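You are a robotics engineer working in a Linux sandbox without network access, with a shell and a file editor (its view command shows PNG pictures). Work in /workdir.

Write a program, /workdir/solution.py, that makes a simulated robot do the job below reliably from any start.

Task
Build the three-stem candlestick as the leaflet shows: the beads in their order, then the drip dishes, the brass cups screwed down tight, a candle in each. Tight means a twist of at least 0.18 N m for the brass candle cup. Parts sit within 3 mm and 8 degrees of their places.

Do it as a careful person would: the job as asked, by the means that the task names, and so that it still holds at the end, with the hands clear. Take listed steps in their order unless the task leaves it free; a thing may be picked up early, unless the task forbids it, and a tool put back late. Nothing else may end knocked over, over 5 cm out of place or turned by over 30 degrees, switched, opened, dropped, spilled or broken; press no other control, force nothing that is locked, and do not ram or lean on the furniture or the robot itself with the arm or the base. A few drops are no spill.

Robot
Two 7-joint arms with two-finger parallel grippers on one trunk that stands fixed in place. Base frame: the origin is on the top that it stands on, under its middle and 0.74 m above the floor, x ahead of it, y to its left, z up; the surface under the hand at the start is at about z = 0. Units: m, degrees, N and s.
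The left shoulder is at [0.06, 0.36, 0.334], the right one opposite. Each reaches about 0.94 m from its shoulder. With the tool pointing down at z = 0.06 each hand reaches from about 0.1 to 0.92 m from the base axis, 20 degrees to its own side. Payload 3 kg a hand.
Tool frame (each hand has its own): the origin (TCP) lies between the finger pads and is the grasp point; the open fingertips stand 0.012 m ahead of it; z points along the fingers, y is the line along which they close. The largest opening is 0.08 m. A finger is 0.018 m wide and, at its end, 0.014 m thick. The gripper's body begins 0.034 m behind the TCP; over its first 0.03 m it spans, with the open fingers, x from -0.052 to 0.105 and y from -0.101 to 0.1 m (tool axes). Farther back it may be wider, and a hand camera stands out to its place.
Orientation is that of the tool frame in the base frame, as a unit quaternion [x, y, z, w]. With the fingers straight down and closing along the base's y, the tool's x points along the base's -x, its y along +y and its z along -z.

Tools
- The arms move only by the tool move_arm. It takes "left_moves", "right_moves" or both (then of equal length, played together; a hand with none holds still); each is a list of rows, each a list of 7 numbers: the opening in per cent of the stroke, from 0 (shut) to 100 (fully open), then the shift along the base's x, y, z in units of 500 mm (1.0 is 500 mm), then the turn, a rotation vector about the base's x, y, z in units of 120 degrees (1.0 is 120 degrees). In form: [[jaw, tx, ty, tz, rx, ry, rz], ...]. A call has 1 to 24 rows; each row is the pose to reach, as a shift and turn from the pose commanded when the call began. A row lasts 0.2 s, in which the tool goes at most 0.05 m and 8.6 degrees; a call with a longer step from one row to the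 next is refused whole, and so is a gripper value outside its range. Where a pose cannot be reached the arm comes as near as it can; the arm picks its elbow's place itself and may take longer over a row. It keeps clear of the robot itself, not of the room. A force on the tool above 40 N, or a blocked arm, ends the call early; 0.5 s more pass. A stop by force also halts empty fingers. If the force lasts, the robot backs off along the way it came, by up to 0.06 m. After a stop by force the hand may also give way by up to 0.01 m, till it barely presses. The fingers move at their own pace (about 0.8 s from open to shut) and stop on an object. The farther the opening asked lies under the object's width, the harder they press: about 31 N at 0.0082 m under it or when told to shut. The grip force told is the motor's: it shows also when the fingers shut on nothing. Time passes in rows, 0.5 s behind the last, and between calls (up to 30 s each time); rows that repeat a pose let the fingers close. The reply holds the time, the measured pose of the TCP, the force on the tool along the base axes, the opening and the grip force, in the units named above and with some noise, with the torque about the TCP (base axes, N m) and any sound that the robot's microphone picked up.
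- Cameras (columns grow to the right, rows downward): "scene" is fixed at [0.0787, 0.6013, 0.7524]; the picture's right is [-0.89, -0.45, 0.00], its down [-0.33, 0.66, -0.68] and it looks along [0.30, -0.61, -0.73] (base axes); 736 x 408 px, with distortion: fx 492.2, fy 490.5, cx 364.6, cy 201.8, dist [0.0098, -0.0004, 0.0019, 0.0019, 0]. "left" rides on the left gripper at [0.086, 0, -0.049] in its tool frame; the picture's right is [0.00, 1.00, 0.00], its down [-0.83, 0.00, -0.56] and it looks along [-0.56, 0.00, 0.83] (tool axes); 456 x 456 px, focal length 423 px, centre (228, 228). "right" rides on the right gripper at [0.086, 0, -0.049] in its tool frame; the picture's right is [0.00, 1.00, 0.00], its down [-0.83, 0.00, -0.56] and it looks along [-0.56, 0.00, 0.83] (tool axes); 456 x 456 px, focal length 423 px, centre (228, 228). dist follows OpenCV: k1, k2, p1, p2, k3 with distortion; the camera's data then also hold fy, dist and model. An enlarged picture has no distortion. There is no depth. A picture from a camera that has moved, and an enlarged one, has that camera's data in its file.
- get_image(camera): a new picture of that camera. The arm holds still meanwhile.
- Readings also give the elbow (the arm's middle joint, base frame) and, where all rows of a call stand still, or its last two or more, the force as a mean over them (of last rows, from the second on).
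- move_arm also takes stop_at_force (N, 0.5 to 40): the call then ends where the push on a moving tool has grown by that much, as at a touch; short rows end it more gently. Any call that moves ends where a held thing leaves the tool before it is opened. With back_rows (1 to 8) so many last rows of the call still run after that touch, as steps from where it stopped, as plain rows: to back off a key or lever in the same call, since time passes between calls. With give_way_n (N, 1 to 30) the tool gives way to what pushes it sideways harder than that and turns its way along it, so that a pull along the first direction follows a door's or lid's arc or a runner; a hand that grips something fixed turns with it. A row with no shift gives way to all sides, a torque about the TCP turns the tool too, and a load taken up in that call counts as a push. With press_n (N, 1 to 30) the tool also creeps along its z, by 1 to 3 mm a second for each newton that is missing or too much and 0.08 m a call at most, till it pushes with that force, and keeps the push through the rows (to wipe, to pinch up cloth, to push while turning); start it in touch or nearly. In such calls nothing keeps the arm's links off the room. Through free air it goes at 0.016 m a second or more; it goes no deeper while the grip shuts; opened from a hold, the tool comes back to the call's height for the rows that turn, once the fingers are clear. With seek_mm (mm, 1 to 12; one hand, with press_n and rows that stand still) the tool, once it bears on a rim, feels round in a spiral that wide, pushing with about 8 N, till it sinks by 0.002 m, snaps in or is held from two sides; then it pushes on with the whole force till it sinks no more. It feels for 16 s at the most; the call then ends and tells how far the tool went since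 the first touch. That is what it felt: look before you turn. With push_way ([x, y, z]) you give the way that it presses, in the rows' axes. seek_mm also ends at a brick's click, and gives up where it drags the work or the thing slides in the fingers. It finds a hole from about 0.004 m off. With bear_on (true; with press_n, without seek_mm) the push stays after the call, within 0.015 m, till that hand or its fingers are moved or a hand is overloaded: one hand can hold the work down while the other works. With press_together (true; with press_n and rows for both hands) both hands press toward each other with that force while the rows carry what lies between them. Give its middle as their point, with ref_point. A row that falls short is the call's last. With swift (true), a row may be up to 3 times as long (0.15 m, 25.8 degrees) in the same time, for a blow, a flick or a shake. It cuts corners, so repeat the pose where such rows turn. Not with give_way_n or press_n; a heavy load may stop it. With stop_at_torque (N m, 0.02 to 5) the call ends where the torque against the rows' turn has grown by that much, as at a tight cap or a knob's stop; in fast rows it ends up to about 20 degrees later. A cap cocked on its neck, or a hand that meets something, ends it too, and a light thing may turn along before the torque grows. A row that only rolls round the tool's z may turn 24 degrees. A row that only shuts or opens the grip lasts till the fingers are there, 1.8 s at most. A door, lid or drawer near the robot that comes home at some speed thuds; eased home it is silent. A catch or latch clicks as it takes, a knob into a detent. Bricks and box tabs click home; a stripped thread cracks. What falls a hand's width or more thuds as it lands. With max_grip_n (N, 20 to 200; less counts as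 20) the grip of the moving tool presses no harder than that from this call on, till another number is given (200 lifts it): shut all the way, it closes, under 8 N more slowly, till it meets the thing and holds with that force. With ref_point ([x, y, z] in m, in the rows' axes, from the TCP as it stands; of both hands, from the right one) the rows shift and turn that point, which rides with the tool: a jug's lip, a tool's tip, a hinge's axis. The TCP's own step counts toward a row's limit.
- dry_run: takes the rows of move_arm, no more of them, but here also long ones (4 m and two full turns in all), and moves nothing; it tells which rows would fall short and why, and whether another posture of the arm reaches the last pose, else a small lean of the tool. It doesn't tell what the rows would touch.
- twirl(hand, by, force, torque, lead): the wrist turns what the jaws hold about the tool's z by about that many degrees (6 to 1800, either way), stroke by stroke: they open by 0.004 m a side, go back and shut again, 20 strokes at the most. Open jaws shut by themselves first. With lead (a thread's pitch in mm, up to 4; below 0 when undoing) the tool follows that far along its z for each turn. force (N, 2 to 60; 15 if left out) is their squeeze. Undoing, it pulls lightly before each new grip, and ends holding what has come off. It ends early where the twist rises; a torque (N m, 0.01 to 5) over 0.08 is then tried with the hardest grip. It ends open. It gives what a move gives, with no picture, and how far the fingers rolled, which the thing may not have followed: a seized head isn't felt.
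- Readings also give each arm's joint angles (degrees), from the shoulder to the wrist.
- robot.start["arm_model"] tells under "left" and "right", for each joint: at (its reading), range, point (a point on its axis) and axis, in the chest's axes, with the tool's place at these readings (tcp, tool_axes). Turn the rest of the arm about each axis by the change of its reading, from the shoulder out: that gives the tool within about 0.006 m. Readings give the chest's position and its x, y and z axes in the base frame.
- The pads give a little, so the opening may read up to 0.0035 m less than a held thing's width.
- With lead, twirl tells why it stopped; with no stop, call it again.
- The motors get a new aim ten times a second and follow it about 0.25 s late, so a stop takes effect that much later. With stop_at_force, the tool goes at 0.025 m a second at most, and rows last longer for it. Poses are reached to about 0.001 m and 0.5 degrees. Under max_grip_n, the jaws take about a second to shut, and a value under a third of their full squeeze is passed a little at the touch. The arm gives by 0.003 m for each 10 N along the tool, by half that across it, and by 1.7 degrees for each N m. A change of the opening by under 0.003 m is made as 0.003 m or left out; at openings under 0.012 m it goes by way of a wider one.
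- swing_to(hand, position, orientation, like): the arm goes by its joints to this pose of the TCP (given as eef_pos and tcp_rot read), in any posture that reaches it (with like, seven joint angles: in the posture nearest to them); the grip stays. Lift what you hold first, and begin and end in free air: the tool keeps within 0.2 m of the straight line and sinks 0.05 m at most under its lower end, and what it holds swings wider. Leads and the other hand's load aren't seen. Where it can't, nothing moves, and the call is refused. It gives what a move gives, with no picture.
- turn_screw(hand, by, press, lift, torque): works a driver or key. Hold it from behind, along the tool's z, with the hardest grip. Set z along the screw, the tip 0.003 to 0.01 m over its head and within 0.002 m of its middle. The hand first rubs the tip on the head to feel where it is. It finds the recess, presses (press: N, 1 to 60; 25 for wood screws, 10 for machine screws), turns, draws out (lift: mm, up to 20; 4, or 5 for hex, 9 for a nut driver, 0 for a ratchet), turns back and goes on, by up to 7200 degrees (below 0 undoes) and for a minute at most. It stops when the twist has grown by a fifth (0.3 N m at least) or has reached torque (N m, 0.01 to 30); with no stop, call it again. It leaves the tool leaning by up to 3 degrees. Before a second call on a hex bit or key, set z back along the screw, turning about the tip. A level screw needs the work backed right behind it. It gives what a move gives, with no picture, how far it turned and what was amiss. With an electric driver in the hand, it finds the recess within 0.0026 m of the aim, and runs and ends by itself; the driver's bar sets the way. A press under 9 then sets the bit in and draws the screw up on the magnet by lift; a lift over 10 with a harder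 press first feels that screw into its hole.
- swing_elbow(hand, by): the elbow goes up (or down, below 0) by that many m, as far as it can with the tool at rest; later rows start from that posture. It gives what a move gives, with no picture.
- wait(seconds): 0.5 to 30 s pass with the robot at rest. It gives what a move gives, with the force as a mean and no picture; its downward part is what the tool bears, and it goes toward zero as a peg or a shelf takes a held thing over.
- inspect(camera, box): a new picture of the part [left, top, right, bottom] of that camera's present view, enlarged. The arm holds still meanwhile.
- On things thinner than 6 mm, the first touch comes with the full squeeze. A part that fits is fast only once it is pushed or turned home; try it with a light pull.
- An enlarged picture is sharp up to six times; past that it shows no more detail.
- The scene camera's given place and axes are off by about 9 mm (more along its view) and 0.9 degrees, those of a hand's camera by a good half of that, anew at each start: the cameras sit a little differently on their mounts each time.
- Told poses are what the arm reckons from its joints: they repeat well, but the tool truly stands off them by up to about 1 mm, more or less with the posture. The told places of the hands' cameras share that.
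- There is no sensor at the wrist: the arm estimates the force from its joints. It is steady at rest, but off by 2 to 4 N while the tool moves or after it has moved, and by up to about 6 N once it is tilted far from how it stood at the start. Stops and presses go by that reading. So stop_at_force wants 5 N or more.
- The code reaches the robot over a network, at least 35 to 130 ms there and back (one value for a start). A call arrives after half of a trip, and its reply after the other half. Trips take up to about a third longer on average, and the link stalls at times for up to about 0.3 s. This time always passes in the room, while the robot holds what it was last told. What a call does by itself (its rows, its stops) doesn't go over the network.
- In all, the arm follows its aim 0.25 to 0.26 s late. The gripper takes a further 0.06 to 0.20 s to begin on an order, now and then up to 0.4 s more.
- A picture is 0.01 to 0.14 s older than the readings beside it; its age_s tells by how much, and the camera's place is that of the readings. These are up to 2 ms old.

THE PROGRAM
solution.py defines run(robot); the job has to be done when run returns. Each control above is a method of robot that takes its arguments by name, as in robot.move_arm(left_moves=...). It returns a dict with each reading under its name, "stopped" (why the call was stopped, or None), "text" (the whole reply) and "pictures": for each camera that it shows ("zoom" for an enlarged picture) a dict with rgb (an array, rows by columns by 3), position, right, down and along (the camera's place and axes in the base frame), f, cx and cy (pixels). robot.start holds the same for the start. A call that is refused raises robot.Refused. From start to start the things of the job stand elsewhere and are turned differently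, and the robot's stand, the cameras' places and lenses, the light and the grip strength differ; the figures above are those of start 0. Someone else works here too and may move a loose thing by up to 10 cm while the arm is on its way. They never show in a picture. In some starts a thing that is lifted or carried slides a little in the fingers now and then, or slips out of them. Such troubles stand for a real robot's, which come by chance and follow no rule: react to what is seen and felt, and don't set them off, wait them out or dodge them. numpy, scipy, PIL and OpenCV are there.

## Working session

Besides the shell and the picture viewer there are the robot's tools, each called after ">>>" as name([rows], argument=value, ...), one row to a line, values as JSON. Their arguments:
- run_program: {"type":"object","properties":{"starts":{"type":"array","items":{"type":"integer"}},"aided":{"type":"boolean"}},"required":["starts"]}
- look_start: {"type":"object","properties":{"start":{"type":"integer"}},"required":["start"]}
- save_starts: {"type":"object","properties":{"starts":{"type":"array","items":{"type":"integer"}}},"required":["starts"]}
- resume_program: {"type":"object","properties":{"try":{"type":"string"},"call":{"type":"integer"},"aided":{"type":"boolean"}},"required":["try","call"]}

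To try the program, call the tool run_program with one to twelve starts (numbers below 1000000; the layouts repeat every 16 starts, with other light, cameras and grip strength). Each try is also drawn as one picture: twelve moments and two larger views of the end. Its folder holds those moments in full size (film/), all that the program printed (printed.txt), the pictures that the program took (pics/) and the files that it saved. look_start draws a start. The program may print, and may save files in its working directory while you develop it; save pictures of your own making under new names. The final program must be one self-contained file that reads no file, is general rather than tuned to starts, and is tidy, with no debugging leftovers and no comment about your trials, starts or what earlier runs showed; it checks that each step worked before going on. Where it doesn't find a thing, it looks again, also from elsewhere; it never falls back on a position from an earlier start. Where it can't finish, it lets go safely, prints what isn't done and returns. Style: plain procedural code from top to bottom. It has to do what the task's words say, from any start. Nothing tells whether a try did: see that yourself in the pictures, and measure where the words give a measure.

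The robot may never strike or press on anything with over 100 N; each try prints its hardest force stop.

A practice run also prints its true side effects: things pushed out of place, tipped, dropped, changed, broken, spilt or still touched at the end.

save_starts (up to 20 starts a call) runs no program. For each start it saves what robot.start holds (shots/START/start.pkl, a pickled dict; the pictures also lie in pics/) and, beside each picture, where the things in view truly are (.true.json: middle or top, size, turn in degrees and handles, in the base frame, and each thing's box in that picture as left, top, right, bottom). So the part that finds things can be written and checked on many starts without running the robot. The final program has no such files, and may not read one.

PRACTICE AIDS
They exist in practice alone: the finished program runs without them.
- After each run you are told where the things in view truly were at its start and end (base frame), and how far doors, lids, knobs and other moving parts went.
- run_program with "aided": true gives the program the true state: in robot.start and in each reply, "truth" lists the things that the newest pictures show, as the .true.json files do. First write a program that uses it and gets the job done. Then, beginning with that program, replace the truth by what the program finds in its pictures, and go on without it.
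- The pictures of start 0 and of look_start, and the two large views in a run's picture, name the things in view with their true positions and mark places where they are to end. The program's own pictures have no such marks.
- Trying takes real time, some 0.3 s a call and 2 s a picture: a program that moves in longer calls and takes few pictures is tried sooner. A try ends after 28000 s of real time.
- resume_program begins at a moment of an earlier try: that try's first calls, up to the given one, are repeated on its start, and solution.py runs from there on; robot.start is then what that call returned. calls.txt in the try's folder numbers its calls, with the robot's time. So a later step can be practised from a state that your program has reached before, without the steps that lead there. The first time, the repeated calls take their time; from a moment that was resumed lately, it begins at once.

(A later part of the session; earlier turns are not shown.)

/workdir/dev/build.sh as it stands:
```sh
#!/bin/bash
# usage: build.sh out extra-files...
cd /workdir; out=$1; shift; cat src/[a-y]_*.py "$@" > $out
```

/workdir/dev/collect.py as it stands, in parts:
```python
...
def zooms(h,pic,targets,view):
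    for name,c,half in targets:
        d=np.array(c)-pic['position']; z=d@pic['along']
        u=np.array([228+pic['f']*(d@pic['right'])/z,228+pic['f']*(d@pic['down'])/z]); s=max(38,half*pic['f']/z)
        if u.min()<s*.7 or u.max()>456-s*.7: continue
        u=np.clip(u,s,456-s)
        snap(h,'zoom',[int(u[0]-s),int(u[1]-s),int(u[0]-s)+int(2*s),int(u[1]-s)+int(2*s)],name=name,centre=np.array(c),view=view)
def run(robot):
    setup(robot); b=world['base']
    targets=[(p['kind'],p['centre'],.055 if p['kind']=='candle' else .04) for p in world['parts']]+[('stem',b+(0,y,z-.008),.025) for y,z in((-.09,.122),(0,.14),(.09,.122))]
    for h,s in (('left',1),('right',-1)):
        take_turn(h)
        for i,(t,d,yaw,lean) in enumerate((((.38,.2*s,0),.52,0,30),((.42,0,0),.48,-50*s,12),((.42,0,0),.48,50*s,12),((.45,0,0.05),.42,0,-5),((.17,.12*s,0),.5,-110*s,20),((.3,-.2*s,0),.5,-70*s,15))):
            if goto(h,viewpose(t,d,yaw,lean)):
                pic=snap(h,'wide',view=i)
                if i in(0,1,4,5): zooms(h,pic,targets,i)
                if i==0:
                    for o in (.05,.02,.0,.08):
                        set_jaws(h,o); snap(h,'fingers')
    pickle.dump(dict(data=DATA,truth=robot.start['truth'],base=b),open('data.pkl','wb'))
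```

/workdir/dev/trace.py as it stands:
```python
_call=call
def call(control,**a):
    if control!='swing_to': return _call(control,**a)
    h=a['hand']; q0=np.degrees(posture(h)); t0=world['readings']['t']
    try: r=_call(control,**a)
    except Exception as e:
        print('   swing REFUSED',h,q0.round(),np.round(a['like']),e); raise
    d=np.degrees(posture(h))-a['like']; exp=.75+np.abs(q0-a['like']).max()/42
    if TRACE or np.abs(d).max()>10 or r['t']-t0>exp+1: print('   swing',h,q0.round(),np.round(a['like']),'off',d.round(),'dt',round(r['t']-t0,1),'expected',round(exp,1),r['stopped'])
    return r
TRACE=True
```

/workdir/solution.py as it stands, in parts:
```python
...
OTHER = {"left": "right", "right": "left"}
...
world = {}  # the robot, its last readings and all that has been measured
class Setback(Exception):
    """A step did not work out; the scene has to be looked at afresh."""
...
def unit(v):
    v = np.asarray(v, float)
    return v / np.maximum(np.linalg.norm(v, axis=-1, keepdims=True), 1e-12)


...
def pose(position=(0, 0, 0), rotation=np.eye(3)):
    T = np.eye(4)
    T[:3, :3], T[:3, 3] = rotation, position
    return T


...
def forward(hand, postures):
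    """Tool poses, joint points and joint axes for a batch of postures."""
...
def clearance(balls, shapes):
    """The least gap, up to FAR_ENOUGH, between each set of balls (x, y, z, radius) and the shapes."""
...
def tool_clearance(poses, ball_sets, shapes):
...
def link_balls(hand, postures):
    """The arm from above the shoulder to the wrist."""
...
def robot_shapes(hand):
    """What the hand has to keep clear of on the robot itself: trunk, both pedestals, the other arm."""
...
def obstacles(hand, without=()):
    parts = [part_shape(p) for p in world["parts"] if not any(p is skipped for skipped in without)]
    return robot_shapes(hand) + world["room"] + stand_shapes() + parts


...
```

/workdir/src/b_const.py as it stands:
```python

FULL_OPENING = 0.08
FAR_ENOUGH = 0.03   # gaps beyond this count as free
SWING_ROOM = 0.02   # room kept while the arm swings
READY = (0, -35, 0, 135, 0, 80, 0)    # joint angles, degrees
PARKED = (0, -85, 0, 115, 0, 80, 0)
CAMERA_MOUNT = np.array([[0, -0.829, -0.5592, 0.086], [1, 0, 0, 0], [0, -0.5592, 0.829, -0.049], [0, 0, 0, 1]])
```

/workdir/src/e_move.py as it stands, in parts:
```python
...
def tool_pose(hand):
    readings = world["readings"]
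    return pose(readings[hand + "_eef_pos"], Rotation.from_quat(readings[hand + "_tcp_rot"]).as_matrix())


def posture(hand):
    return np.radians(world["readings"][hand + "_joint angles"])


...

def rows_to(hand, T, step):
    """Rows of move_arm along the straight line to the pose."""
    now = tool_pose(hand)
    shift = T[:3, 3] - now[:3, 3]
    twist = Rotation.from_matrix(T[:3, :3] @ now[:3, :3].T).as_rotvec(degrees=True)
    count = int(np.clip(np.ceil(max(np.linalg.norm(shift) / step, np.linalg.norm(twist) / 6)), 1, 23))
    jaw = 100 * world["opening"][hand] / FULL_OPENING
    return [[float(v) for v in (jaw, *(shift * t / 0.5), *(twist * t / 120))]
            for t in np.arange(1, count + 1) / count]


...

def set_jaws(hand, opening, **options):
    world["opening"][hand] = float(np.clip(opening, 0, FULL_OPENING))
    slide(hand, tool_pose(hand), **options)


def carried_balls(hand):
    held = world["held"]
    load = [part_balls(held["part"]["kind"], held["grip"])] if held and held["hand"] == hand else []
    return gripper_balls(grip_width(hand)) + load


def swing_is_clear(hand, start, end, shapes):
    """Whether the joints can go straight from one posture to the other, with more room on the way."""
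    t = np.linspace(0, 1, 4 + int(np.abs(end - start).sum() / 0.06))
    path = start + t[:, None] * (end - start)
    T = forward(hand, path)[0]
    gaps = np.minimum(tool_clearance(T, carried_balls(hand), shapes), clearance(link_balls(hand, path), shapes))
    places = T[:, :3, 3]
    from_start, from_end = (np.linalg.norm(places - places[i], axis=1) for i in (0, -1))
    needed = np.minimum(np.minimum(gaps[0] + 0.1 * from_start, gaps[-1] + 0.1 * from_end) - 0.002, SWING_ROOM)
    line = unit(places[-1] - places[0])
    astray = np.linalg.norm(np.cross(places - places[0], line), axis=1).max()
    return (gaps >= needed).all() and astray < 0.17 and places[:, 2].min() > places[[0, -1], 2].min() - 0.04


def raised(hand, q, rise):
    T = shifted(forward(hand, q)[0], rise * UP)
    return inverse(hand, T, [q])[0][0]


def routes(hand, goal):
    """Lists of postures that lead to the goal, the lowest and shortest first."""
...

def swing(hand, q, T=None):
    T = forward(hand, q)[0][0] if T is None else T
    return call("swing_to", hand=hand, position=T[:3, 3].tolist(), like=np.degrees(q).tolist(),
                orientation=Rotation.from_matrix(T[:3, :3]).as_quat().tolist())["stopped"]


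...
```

```bash
cd /workdir
python3 - <<'EOF'
import json,numpy as np
def ray(f,u,v,z=0):
    j=json.load(open(f)); d=np.array(j['along'])+np.array(j['right'])*(u-228)/j['f']+np.array(j['down'])*(v-228)/j['f']; p=np.array(j['position']); return (p+d*(z-p[2])/d[2]).round(3)
print('corner',ray('runs/010_start15/pics/013_left.json',61,218),ray('runs/010_start15/pics/013_left.json',350,218))
print('left edge',ray('runs/010_start15/pics/017_left.json',416,216), 'front edge',ray('runs/010_start15/pics/009_left.json',300,367))
print('board',[ray('runs/010_start15/pics/013_left.json',u,351,.012) for u in (135,316)],[ray('runs/010_start15/pics/017_left.json',u,389,.012) for u in (130,336)])
import re
s=open('src/e_move.py').read()
i=s.index('def swing_is_clear'); j=s.index('def raised')
s=s[:i]+'''def path_gaps(hand, start, end, shapes):
    """Tool places, and gaps to the shapes, while the joints go straight from one posture to the other."""
    t = np.linspace(0, 1, 4 + int(np.abs(end - start).sum() / 0.06))
    path = start + t[:, None] * (end - start)
    T = forward(hand, path)[0]
    gaps = np.minimum(tool_clearance(T, carried_balls(hand), shapes), clearance(link_balls(hand, path), shapes))
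    return T[:, :3, 3], gaps


def path_is_clear(hand, start, end, shapes):
    """The way may be as narrow as its ends are, but has to widen away from them."""
    places, gaps = path_gaps(hand, start, end, shapes)
    from_start, from_end = (np.linalg.norm(places - places[i], axis=1) for i in (0, -1))
    needed = np.minimum(gaps[0] + 0.1 * from_start, gaps[-1] + 0.1 * from_end) - 0.002
    return (gaps >= np.minimum(needed, SWING_ROOM)).all()


'''+s[j:]
i=s.index('def swing(hand'); 
s=s[:i]+'''def swing(hand, q):
    T = forward(hand, q)[0][0]
    return call("swing_to", hand=hand, position=T[:3, 3].tolist(), like=np.degrees(q).tolist(),
                orientation=Rotation.from_matrix(T[:3, :3]).as_quat().tolist())["stopped"]


def follow(hand, q):
    """Lead the tool, row by row, the way it would go if the joints went straight to the posture."""
    start = posture(hand)
    path = forward(hand, start + np.linspace(0, 1, 200)[:, None] * (q - start))[0]
    shifts = np.linalg.norm(np.diff(path[:, :3, 3], axis=0), axis=1)
    twists = Rotation.from_matrix(path[1:, :3, :3] @ np.swapaxes(path[:-1, :3, :3], 1, 2)).magnitude()
    progress = np.cumsum(np.maximum(shifts / 0.035, np.degrees(twists) / 6))
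    marks = np.linspace(0, progress[-1], int(progress[-1]) + 2)[1:]
    path = path[1 + np.minimum(np.searchsorted(progress, marks), len(progress) - 1)]
    for first in range(0, len(path), 24):
        stopped = move(hand, path[first:first + 24])
        if stopped:
            return stopped
    return None


def go_leg(hand, q):
    """Swing where the joints' way is roomy and plain; close to the robot itself, or leaning back, use rows."""
    places, gaps = path_gaps(hand, posture(hand), q, robot_shapes(hand))
    astray = np.linalg.norm(np.cross(places - places[0], unit(places[-1] - places[0])), axis=1).max()
    sinks = places[[0, -1], 2].min() - places[:, 2].min()
    if gaps.min() >= FAR_ENOUGH and astray < 0.16 and sinks < 0.04 and places[:, 2].max() < 0.55:
        try:
            return swing(hand, q)
        except world["robot"].Refused:
            pass
    return follow(hand, q)


def travel(hand, goal):
    """Bring the arm to a posture through free air; tell whether it got there."""
    held = world["held"]
    shapes = obstacles(hand, [held["part"]] if held else [])
    for route in routes(hand, goal):
        if all(path_is_clear(hand, a, b, shapes) for a, b in zip([posture(hand)] + route, route)):
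            for q in route:
                stopped = go_leg(hand, q)
                if stopped:
                    raise Setback(f"the {hand} arm was stopped on its way: {stopped}")
            return True
    return False


def take_turn(hand):
    """Lean the other arm back, out of this one's way, and bring this one forward."""
    for side, wanted in ((OTHER[hand], PARKED), (hand, READY)):
        if (tool_pose(side)[2, 3] > 0.55) != (wanted is PARKED):
            for stage in (READY, wanted):
                q = np.radians(stage)
                q[6] = np.clip(posture(side)[6], -2, 0.5)
                if np.abs(q - posture(side)).max() > 0.1 and not travel(side, q):
                    raise Setback(f"the {side} arm found no way")

'''
i=s.index('def rows_to'); j=s.index('def set_jaws')
s=s[:i]+'''def rows_through(hand, poses):
    now = tool_pose(hand)
    jaw = 100 * world["opening"][hand] / FULL_OPENING
    twists = Rotation.from_matrix(poses[:, :3, :3] @ now[:3, :3].T).as_rotvec(degrees=True)
    rows = np.column_stack([np.full(len(poses), jaw), (poses[:, :3, 3] - now[:3, 3]) / 0.5, twists / 120])
    return {hand + "_moves": rows.tolist()}


def move(hand, poses, **options):
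    """Take the tool through the poses, one a row; tell why the move stopped, if it did."""
    return call("move_arm", **rows_through(hand, poses), **options)["stopped"]


def line(start, end, step):
    shift = end[:3, 3] - start[:3, 3]
    twist = Rotation.from_matrix(end[:3, :3] @ start[:3, :3].T).as_rotvec()
    count = int(np.clip(np.ceil(max(np.linalg.norm(shift) / step, np.linalg.norm(twist) / 0.1)), 1, 24))
    return np.array([pose(start[:3, 3] + t * shift, Rotation.from_rotvec(t * twist).as_matrix() @ start[:3, :3])
                     for t in np.arange(1, count + 1) / count])


def slide(hand, T, step=0.02, **options):
    return move(hand, line(tool_pose(hand), T, step), **options)


'''+s[j:]
open('src/e_move.py','w').write(s)
EOF
sed -i 's/^PARKED = .*/PARKED = (0, -80, 0, 120, 0, 80, 0)/' src/b_const.py
sed -i 's/^TRACE=True/TRACE=False/' dev/trace.py
sed -i 's/((.3,-.2\*s,0),.5,-70\*s,15)/((.33,-.2*s,0),.5,-50*s,5)/' dev/collect.py
dev/build.sh solution.py dev/stub.py dev/trace.py dev/collect.py
```

```text
corner [ 0.74  -0.665  0.   ] [ 0.063 -0.664  0.   ]
left edge [0.741 0.759 0.   ] front edge [-0.05   0.154  0.   ]
board [array([ 0.492, -0.266,  0.012]), array([ 0.212, -0.265,  0.012])] [array([0.216, 0.362, 0.012]), array([0.494, 0.362, 0.012])]
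```

>>> run_program(starts=[2], aided=true)

```text
start 2: the program ran to its end; ended at 68 s after 117 calls; force stops 0; side effects: none; picture: runs/012_start2/film.png
truly, at the start (base frame, m): green barrel bead middle [0.485, 0.258, 0.029], turned 21.0 degrees; blue round bead middle [0.483, -0.131, 0.028], turned -158.0 degrees; drip dish middle [0.217, 0.094, 0.02], turned 36.0 degrees; purple spindle bead middle [0.385, 0.178, 0.028], turned -118.0 degrees; yellow drum bead middle [0.415, -0.313, 0.027], turned -163.0 degrees; orange disc bead middle [0.374, 0.31, 0.023], turned -173.0 degrees; drip dish middle [0.236, 0.0, 0.02], turned -113.0 degrees; green barrel bead middle [0.518, -0.024, 0.018], turned 90.0 degrees; blue round bead middle [0.527, 0.164, 0.02], turned -55.0 degrees; drip dish middle [0.172, -0.174, 0.008], turned 127.0 degrees; red candle middle [0.28, -0.175, 0.053], turned -90.0 degrees; red candle middle [0.28, -0.225, 0.053], turned -90.0 degrees; red candle middle [0.28, -0.275, 0.053], turned -90.0 degrees; brass candle cup middle [0.313, 0.147, 0.026], turned 32.0 degrees; brass candle cup middle [0.314, 0.356, 0.017], turned 92.0 degrees; brass candle cup middle [0.227, 0.288, 0.026], turned -6.0 degrees
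truly, at the end (base frame, m): green barrel bead middle [0.485, 0.258, 0.029], turned 21.0 degrees; blue round bead middle [0.483, -0.131, 0.028], turned -158.0 degrees; drip dish middle [0.217, 0.094, 0.02], turned 36.0 degrees; purple spindle bead middle [0.385, 0.178, 0.028], turned -118.0 degrees; yellow drum bead middle [0.415, -0.313, 0.027], turned -163.0 degrees; orange disc bead middle [0.374, 0.31, 0.023], turned -173.0 degrees; drip dish middle [0.236, 0.0, 0.02], turned -113.0 degrees; green barrel bead middle [0.518, -0.024, 0.018], turned 90.0 degrees; blue round bead middle [0.527, 0.164, 0.02], turned -55.0 degrees; drip dish middle [0.172, -0.174, 0.008], turned 127.0 degrees; red candle middle [0.28, -0.175, 0.053], turned -90.0 degrees; red candle middle [0.28, -0.225, 0.053], turned -90.0 degrees; red candle middle [0.28, -0.275, 0.053], turned -90.0 degrees; brass candle cup middle [0.313, 0.147, 0.026], turned 32.0 degrees; brass candle cup middle [0.314, 0.356, 0.017], turned 92.0 degrees; brass candle cup middle [0.227, 0.288, 0.026], turned -6.0 degrees
at left [0.394 0.2   0.433] [ 18. -15.   2. 119.  10. 105.  19.] [-1. -0.  0.  0.  0. -0. -0.] 7.0
at left [0.352 0.081 0.379] [ 38. -20.   5. 130.   0.  81.  -7.] [-0. -0.  0.  0.  0.  0. -0.] 16.2
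   swing left [ 38. -20.   6. 130.   0.  81.  -7.] [ 43.  -7.   9. 120.  14.  65.  97.] off [-2. -0.  1.  0.  0. -0. -0.] dt 5.1 expected 3.2 None
at left [ 0.352 -0.081  0.379] [ 43.  -7.   9. 120.  14.  65.  97.] [-2. -0.  1.  0.  0. -0. -0.] 21.3
at left [0.276 0.    0.335] [ 53. -24.   8. 143.  -1.  58.  60.] [-2. -0.  2.  0.  1. -0. -1.] 23.2
at left [0.189 0.173 0.41 ] [ 58. -53.   7. 150.  -9.  96. -49.] [-0. -0.  0.  0.  0. -0. -0.] 26.8
   swing left [ 57. -54.   8. 150.  -9.  96. -49.] [ 61. -13.   7. 125.   3.  73.  17.] off [-2.  0.  2. -0.  1.  0. -0.] dt 3.4 expected 2.3 None
at left [ 0.227 -0.077  0.381] [ 61. -13.   7. 125.   3.  73.  17.] [-2.  0.  2. -0.  1.  0. -0.] 30.2
   swing left [ 59. -13.   9. 125.   4.  73.  16.] [  0. -35.   0. 135.   0.  80.  16.] off [-0.  0. -0.  0.  0.  0.  0.] dt 4.0 expected 2.1 None
at right [ 0.394 -0.2    0.433] [ 18. -15.   2. 119.  10. 105.  19.] [-1. -0.  1.  0.  0. -0.  0.] 42.5
at right [ 0.352 -0.081  0.379] [ 38. -20.   5. 130.   0.  81.  -7.] [-0.  0.  0. -0.  0.  0. -0.] 51.0
   swing right [ 38. -19.   6. 130.   1.  81.  -7.] [ 43.  -7.   9. 120.  14.  65.  97.] off [-4. -0.  3. -0.  0.  0. -0.] dt 5.3 expected 3.2 None
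at right [0.352 0.081 0.379] [ 43.  -7.   9. 120.  14.  65.  97.] [-4. -0.  3. -0.  0.  0. -0.] 56.3
at right [0.276 0.    0.335] [ 53. -24.   8. 143.  -1.  58.  60.] [-2. -0.  2.  0.  1. -0. -1.] 58.2
at right [ 0.189 -0.173  0.41 ] [ 58. -53.   7. 150.  -9.  96. -49.] [-0.  0.  0. -0.  0. -0. -1.] 61.8
   swing right [ 57. -53.   8. 150.  -9.  96. -49.] [ 57. -53.   7. 145.  -9. 100. -50.] off [-0. -0.  0.  0.  0. -0.  0.] dt 2.3 expected 0.9 None
at right [0.227 0.077 0.381] [ 68. -13.   1. 125.   2.  73.  18.] [-25.  -1.  23.  -0.   5.   1.  -5.] 66.9
```

```bash
cd /workdir && ls -la . src dev runs && wc -l src/*.py dev/*.py
```

```text
.:
total 64
drwxr-xr-x  9 agent agent  4096 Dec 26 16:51 .
drwxr-xr-x 22 root  root   4096 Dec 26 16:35 ..
drwxr-xr-x  2 agent agent  4096 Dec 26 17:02 dev
drwxr-xr-x  2 agent agent  4096 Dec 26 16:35 pics
drwxr-xr-x 14 agent agent  4096 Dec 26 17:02 runs
drwxr-xr-x 18 agent agent  4096 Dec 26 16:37 shots
-rw-r--r--  1 agent agent 23035 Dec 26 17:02 solution.py
drwxr-xr-x  2 agent agent  4096 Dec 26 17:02 src
drwxr-xr-x  3 agent agent  4096 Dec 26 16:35 start0
drwxr-xr-x  2 agent agent  4096 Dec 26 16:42 view

dev:
total 64
drwxr-xr-x 2 agent agent  4096 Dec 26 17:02 .
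drwxr-xr-x 9 agent agent  4096 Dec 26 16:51 ..
-rw-r--r-- 1 agent agent  1997 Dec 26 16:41 base0.py
-rwxr-xr-x 1 agent agent   108 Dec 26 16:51 build.sh
-rw-r--r-- 1 agent agent  2191 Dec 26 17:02 collect.py
-rw-r--r-- 1 agent agent   260 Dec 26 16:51 fake.py
-rw-r--r-- 1 agent agent  1386 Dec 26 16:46 kin.py
-rw-r--r-- 1 agent agent 18688 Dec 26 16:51 lib.py
-rw-r--r-- 1 agent agent   773 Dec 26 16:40 mont.py
-rw-r--r-- 1 agent agent  1379 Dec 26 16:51 stub.py
-rw-r--r-- 1 agent agent  1133 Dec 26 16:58 t1.py
-rw-r--r-- 1 agent agent   577 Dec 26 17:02 trace.py

runs:
total 56
drwxr-xr-x 14 agent agent 4096 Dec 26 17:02 .
drwxr-xr-x  9 agent agent 4096 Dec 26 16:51 ..
drwxr-xr-x  3 agent agent 4096 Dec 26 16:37 002_start1
drwxr-xr-x  4 agent agent 4096 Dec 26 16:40 003_start0
drwxr-xr-x  4 agent agent 4096 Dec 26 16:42 004_start0
drwxr-xr-x  4 agent agent 4096 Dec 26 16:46 005_start13
drwxr-xr-x  4 agent agent 4096 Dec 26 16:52 006_start2
drwxr-xr-x  4 agent agent 4096 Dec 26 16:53 007_start2
drwxr-xr-x  4 agent agent 4096 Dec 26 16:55 008_start2
drwxr-xr-x  4 agent agent 4096 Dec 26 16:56 009_start15
drwxr-xr-x  4 agent agent 4096 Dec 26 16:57 010_start15
drwxr-xr-x  4 agent agent 4096 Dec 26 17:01 011_start13
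drwxr-xr-x  4 agent agent 4096 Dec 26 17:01 011_start15
drwxr-xr-x  4 agent agent 4096 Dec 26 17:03 012_start2

src:
total 40
drwxr-xr-x 2 agent agent 4096 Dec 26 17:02 .
drwxr-xr-x 9 agent agent 4096 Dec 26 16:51 ..
-rw-r--r-- 1 agent agent  747 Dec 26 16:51 a_head.py
-rw-r--r-- 1 agent agent  337 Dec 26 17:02 b_const.py
-rw-r--r-- 1 agent agent 5015 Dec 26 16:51 c_geom.py
-rw-r--r-- 1 agent agent 6236 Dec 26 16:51 d_coll.py
-rw-r--r-- 1 agent agent 6553 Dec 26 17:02 e_move.py
   23 src/a_head.py
    7 src/b_const.py
  120 src/c_geom.py
  126 src/d_coll.py
  158 src/e_move.py
   46 dev/base0.py
   35 dev/collect.py
    6 dev/fake.py
   26 dev/kin.py
  419 dev/lib.py
   16 dev/mont.py
   18 dev/stub.py
   18 dev/t1.py
   11 dev/trace.py
 1029 total
```

```bash
cd /workdir && cat src/a_head.py src/b_const.py src/c_geom.py src/d_coll.py
```

```text
"""Build the three-stem candlestick: beads, drip dishes, screwed-on cups, candles.

The hand cameras are calibrated and the table is surveyed.  Every part is then
measured by fitting its shape to enlarged pictures, stood upright if need be,
put on its stem and checked.  Lengths are in metres; poses are 4 x 4 matrices
in the base frame.
"""
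import cv2
import numpy as np
from scipy.optimize import least_squares
from scipy.spatial.transform import Rotation

HANDS = ("left", "right")
OTHER = {"left": "right", "right": "left"}
UP = np.array([0.0, 0.0, 1.0])
MM = 0.001

world = {}  # the robot, its last readings and all that has been measured


class Setback(Exception):
    """A step did not work out; the scene has to be looked at afresh."""


FULL_OPENING = 0.08
FAR_ENOUGH = 0.03   # gaps beyond this count as free
SWING_ROOM = 0.02   # room kept while the arm swings
READY = (0, -35, 0, 135, 0, 80, 0)    # joint angles, degrees
PARKED = (0, -80, 0, 120, 0, 80, 0)
CAMERA_MOUNT = np.array([[0, -0.829, -0.5592, 0.086], [1, 0, 0, 0], [0, -0.5592, 0.829, -0.049], [0, 0, 0, 1]])

# ------------------------------------------------------------------ geometry

def unit(v):
    v = np.asarray(v, float)
    return v / np.maximum(np.linalg.norm(v, axis=-1, keepdims=True), 1e-12)


def angle_between(a, b):
    return np.degrees(np.arccos(np.clip(np.sum(unit(a) * unit(b), -1), -1, 1)))


def pose(position=(0, 0, 0), rotation=np.eye(3)):
    T = np.eye(4)
    T[:3, :3], T[:3, 3] = rotation, position
    return T


def turn(axis, degrees):
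    return Rotation.from_rotvec(unit(axis) * np.radians(degrees)).as_matrix()


def shifted(T, shift):
    T = np.array(T)
    T[..., :3, 3] += shift
    return T


def backed(T, distance):
    """The tool pose drawn back along its own fingers."""
    return shifted(T, -distance * T[..., :3, 2])


def apply(T, points):
    return points @ np.swapaxes(T[..., :3, :3], -1, -2) + T[..., None, :3, 3]


def upright_to(axis):
    """The least rotation that takes z to the axis."""
    hinge = np.cross(UP, axis)
    return turn(hinge if np.linalg.norm(hinge) > 1e-9 else (1, 0, 0), angle_between(UP, axis))


def tool_rotation(yaw, lean=0.0):
    """Fingers down, turned by yaw; a positive lean raises the camera's side."""
    return turn(UP, yaw) @ turn((0, 1, 0), lean) @ np.diag([-1.0, 1.0, -1.0])


# ---------------------------------------------------------------- kinematics

def read_arm(start, hand):
    model = start["arm_model"][hand]
    chest = pose(start["chest position"], np.array(start["chest axes"]).T)
    tool = pose(model["tcp"], Rotation.from_matrix(np.array(model["tool_axes"]).T).as_matrix())
    return {"at": np.radians(model["at"]), "range": np.radians(model["range"]),
            "point": apply(chest, np.array(model["point"])),
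            "axis": unit(np.array(model["axis"]) @ chest[:3, :3].T), "tool": chest @ tool}


def forward(hand, postures):
    """Tool poses, joint points and joint axes for a batch of postures."""
    arm = world["arms"][hand]
    postures = np.atleast_2d(postures)
    T = np.tile(np.eye(4), (len(postures), 1, 1))
    points, axes = [], []
    for j in range(7):
        points.append(T[:, :3, :3] @ arm["point"][j] + T[:, :3, 3])
        axes.append(T[:, :3, :3] @ arm["axis"][j])
        K = np.cross(np.eye(3), arm["axis"][j])
        by = (postures[:, j] - arm["at"][j])[:, None, None]
        T[:, :3, :3] = T[:, :3, :3] @ (np.eye(3) + np.sin(by) * K + (1 - np.cos(by)) * (K @ K))
        T[:, :3, 3] = points[-1] - T[:, :3, :3] @ arm["point"][j]
    return T @ arm["tool"], np.stack(points, 1), np.stack(axes, 1)


def strain(hand, postures):
    """How awkward the postures are (near a limit, elbow or wrist twisted), with its gradient."""
    low, high = world["arms"][hand]["range"].T
    near_low, near_high = np.exp((low - postures) / 0.12), np.exp((postures - high) / 0.12)
    twist = np.array([0.02, 0.03, 0.15, 0.0, 0.08, 0.0, 0.0])
    cost = (near_low + near_high + twist * postures ** 2).sum(-1)
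    return cost, (near_high - near_low) / 0.12 + 2 * twist * postures


def inverse(hand, poses, postures, relax=0):
    """Postures for the poses, from the given ones; the first `relax` steps also ease the strain."""
    low, high = world["arms"][hand]["range"].T
    q = np.array(postures, float)
    for step in range(relax + 14):
        T, points, axes = forward(hand, q)
        twist = Rotation.from_matrix(poses[:, :3, :3] @ np.swapaxes(T[:, :3, :3], 1, 2)).as_rotvec()
        error = np.hstack([poses[:, :3, 3] - T[:, :3, 3], 0.3 * twist])
        J = np.concatenate([np.cross(axes, T[:, None, :3, 3] - points), 0.3 * axes], 2)
        ease = np.clip(-0.5 * strain(hand, q)[1], -0.15, 0.15) * (step < relax)
        wanted = error[..., None] - np.swapaxes(J, 1, 2) @ ease[..., None]
        change = ease + (J @ np.linalg.solve(np.swapaxes(J, 1, 2) @ J + 3e-4 * np.eye(6), wanted))[..., 0]
        change /= np.maximum(1, np.abs(change).max(1, keepdims=True) / 0.4)
        q = np.clip(q + change, low + 0.04, high - 0.04)
    return q, np.linalg.norm(error, axis=1) < 0.5 * MM


def first_guesses(hand, poses):
    """Several starting postures for each pose: the elbow to either side, the wrist roughly rolled."""
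    arm = world["arms"][hand]
    out = poses[:, :3, 3] - 0.2 * poses[:, :3, 2] - arm["point"][0]
    bearing = np.arctan2(out[:, 1], out[:, 0]) * arm["axis"][0, 2]
    far = np.clip((np.hypot(out[:, 0], out[:, 1]) - 0.3) / 0.45, 0, 1)
    guesses = []
    for elbow, wrist in ((0, 0), (0.8, 0), (-0.8, 0), (0, 1.5), (0, -1.5)):
        q = np.zeros((len(poses), 7))
        q[:, 0], q[:, 2], q[:, 4] = bearing - elbow, elbow, wrist
        q[:, 1], q[:, 3], q[:, 5] = -0.1 + far, 2.7 - 1.5 * far, 0.8
        T, _, axes = forward(hand, q)
        has, wants = T[:, :3, 1], poses[:, :3, 1]
        roll = np.arctan2(np.sum(np.cross(has, wants) * axes[:, 6], 1), np.sum(has * wants, 1))
        middle = arm["range"][6].mean()
        q[:, 6] = (roll - middle + np.pi) % (2 * np.pi) - np.pi + middle
        guesses.append(q)
    return np.stack(guesses, 1)


# ---------------------------------------------------------------- collisions

def box(T, half, rounding=0.0):
    return {"pose": T, "half": np.array(half, float) - rounding, "rounding": rounding}


def cylinder(centre, axis, radius, half_length, rounding=0.0):
    return box(pose(centre, upright_to(axis)), (radius, half_length), rounding)


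def capsule(a, b, radius):
    a, b = np.asarray(a, float), np.asarray(b, float)
    return cylinder((a + b) / 2, b - a, radius, np.linalg.norm(b - a) / 2 + radius, radius)


def distance_to(shape, points):
    local = np.abs((points - shape["pose"][:3, 3]) @ shape["pose"][:3, :3])
    if len(shape["half"]) == 2:
        local = np.stack([np.hypot(local[..., 0], local[..., 1]), local[..., 2]], -1)
    over = local - shape["half"]
    outside = np.sqrt(np.sum(np.maximum(over, 0) ** 2, -1))
    return outside + np.minimum(over.max(-1), 0) - shape["rounding"]


def clearance(balls, shapes):
    """The least gap, up to FAR_ENOUGH, between each set of balls (x, y, z, radius) and the shapes."""
    centres = balls[..., :3].mean(1)
    spread = (np.linalg.norm(balls[..., :3] - centres[:, None], axis=-1) + balls[..., 3]).max(1)
    gaps = np.full(len(balls), FAR_ENOUGH)
    for shape in shapes:
        near = np.flatnonzero(distance_to(shape, centres) - spread < gaps)
        if len(near):
            gap = distance_to(shape, balls[near, :, :3]) - balls[near, :, 3]
            gaps[near] = np.minimum(gaps[near], gap.min(1))
    return gaps


def box_skin(low, high, step, margin):
    """Balls all over the faces of a box."""
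    ticks = [np.linspace(a, b, int(np.ceil((b - a) / step)) + 1) for a, b in zip(low, high)]
    grid = np.stack(np.meshgrid(*ticks), -1).reshape(-1, 3)
    skin = grid[(np.isclose(grid, low) | np.isclose(grid, high)).any(1)]
    return np.column_stack([skin, np.full(len(skin), margin)])


def gripper_balls(opening):
    """The fingers and the gripper's body, in the tool frame, as separate sets of balls."""
    finger = box_skin((-0.009, 0, -0.034), (0.009, 0.014, 0.012), 0.008, 0.001)
    finger[:, 1] += opening / 2 + np.clip(-finger[:, 2] - 0.004, 0, 0.03) * 0.45 * (finger[:, 1] > 0)
    camera = box_skin((-0.014, -0.015, -0.028), (0.014, 0.015, 0.002), 0.015, 0.004)
    camera[:, :3] = apply(CAMERA_MOUNT @ pose(rotation=turn(UP, 90)), camera[:, :3]) + (0.0, 0, -0.004)
    return [np.vstack([finger, finger * (1, -1, 1, 1)]),
            box_skin((-0.018, -0.1, -0.06), (0.018, 0.1, -0.035), 0.013, 0.005),
            np.vstack([camera, box_skin((-0.052, -0.018, -0.082), (-0.03, 0.018, -0.044), 0.013, 0.004),
                       [(x, 0, -0.1 + 0.33 * (x - 0.03), 0.012) for x in (0.04, 0.055, 0.07)]]),
            np.array([(0, y, z, 0.032) for y in np.linspace(-0.08, 0.08, 7) for z in (-0.08, -0.115)]
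                     + [(0, 0, z, 0.055) for z in (-0.145, -0.18, -0.215, -0.25)])]


def part_balls(kind, grip):
    """A held part in the tool frame; grip is its pose there."""
    ring = np.radians(np.arange(0, 360, 30))
    skin = np.array([(r * np.cos(a), r * np.sin(a), z) for r, z in KINDS[kind]["outline"] for a in ring]) * MM
    return np.column_stack([apply(grip, skin), np.zeros(len(skin))])


def tool_clearance(poses, ball_sets, shapes):
    gaps = np.full(len(poses), FAR_ENOUGH)
    for balls in ball_sets:
        free = np.flatnonzero(gaps > -0.002)
        radii = np.broadcast_to(balls[:, 3:], (len(free), len(balls), 1))
        placed = np.concatenate([apply(poses[free], balls[:, :3]), radii], 2)
        gaps[free] = np.minimum(gaps[free], clearance(placed, shapes))
    return gaps


def link_balls(hand, postures):
    """The arm from above the shoulder to the wrist."""
    _, point, axis = forward(hand, postures)
    along = unit(np.sum((point[:, 4] - point[:, 3]) * axis[:, 4], 1, keepdims=True) * axis[:, 4])
    balls = [(point[:, 1] + t * (point[:, 2] - point[:, 1]), 0.07) for t in (0.7, 0.9)]
    balls += [(point[:, 3] + side * axis[:, 3], 0.07) for side in (-0.05, 0.05)]
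    balls += [(point[:, 4] - back * along, 0.07) for back in (0.32, 0.25)]
    balls += [(point[:, 4] - back * along + side * axis[:, 5], radius)
              for back in (0.17, 0.09, 0.0) for side, radius in ((0.0, 0.062), (0.07, 0.06))]
    return np.stack([np.column_stack([c, np.full(len(c), r)]) for c, r in balls], 1)


def robot_shapes(hand):
    """What the hand has to keep clear of on the robot itself: trunk, both pedestals, the other arm."""
    shapes = [capsule((0, 0, 0), (0, 0, 0.9), 0.04), box(pose((0, 0, 0.0)), (0.085, 0.045, 0.05)),
              box(pose((0, 0, 0.95)), (0.13, 0.15, 0.15))]
    for side in HANDS:
        shoulder = world["arms"][side]["point"][0]
        foot = shoulder * (1, 1, 0)
        shapes += [capsule(foot, shoulder, 0.075), capsule(foot + (-0.09, 0, 0.04), foot + (-0.02, 0, 0.04), 0.08),
                   box(pose(foot + (-0.04, 0, 0)), (0.115, 0.096, 0.03), 0.02)]
    T, point, axis = (v[0] for v in forward(OTHER[hand], posture(OTHER[hand])))
    shapes += [capsule(point[1] - 0.06 * axis[1], point[1] + 0.06 * axis[1], 0.08),
               capsule(point[1], point[2], 0.085), capsule(point[3], point[4], 0.11),
               capsule(point[4], T[:3, 3] - 0.07 * T[:3, 2], 0.13)]
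    return shapes


def part_shape(part):
    kind = KINDS[part["kind"]]
    return cylinder(part["centre"], part["axis"], kind["radius"], kind["height"] / 2, kind["rounding"])


def obstacles(hand, without=()):
    parts = [part_shape(p) for p in world["parts"] if not any(p is skipped for skipped in without)]
    return robot_shapes(hand) + world["room"] + stand_shapes() + parts


def postures_for(hand, poses, shapes):
    """The easiest clear posture for each pose, and its strain (infinite where there is none)."""
    guesses = first_guesses(hand, poses)
    count = guesses.shape[1]
    q, reached = inverse(hand, np.repeat(poses, count, 0), guesses.reshape(-1, 7), relax=26)
    cost = np.where(reached, strain(hand, q)[0], np.inf)
    gaps = clearance(link_balls(hand, q[reached]), shapes)
    cost[reached] += np.where(gaps > 0, 20 * (FAR_ENOUGH - gaps), np.inf)
    best = cost.reshape(-1, count).argmin(1) + count * np.arange(len(poses))
    return q[best], cost[best]
```

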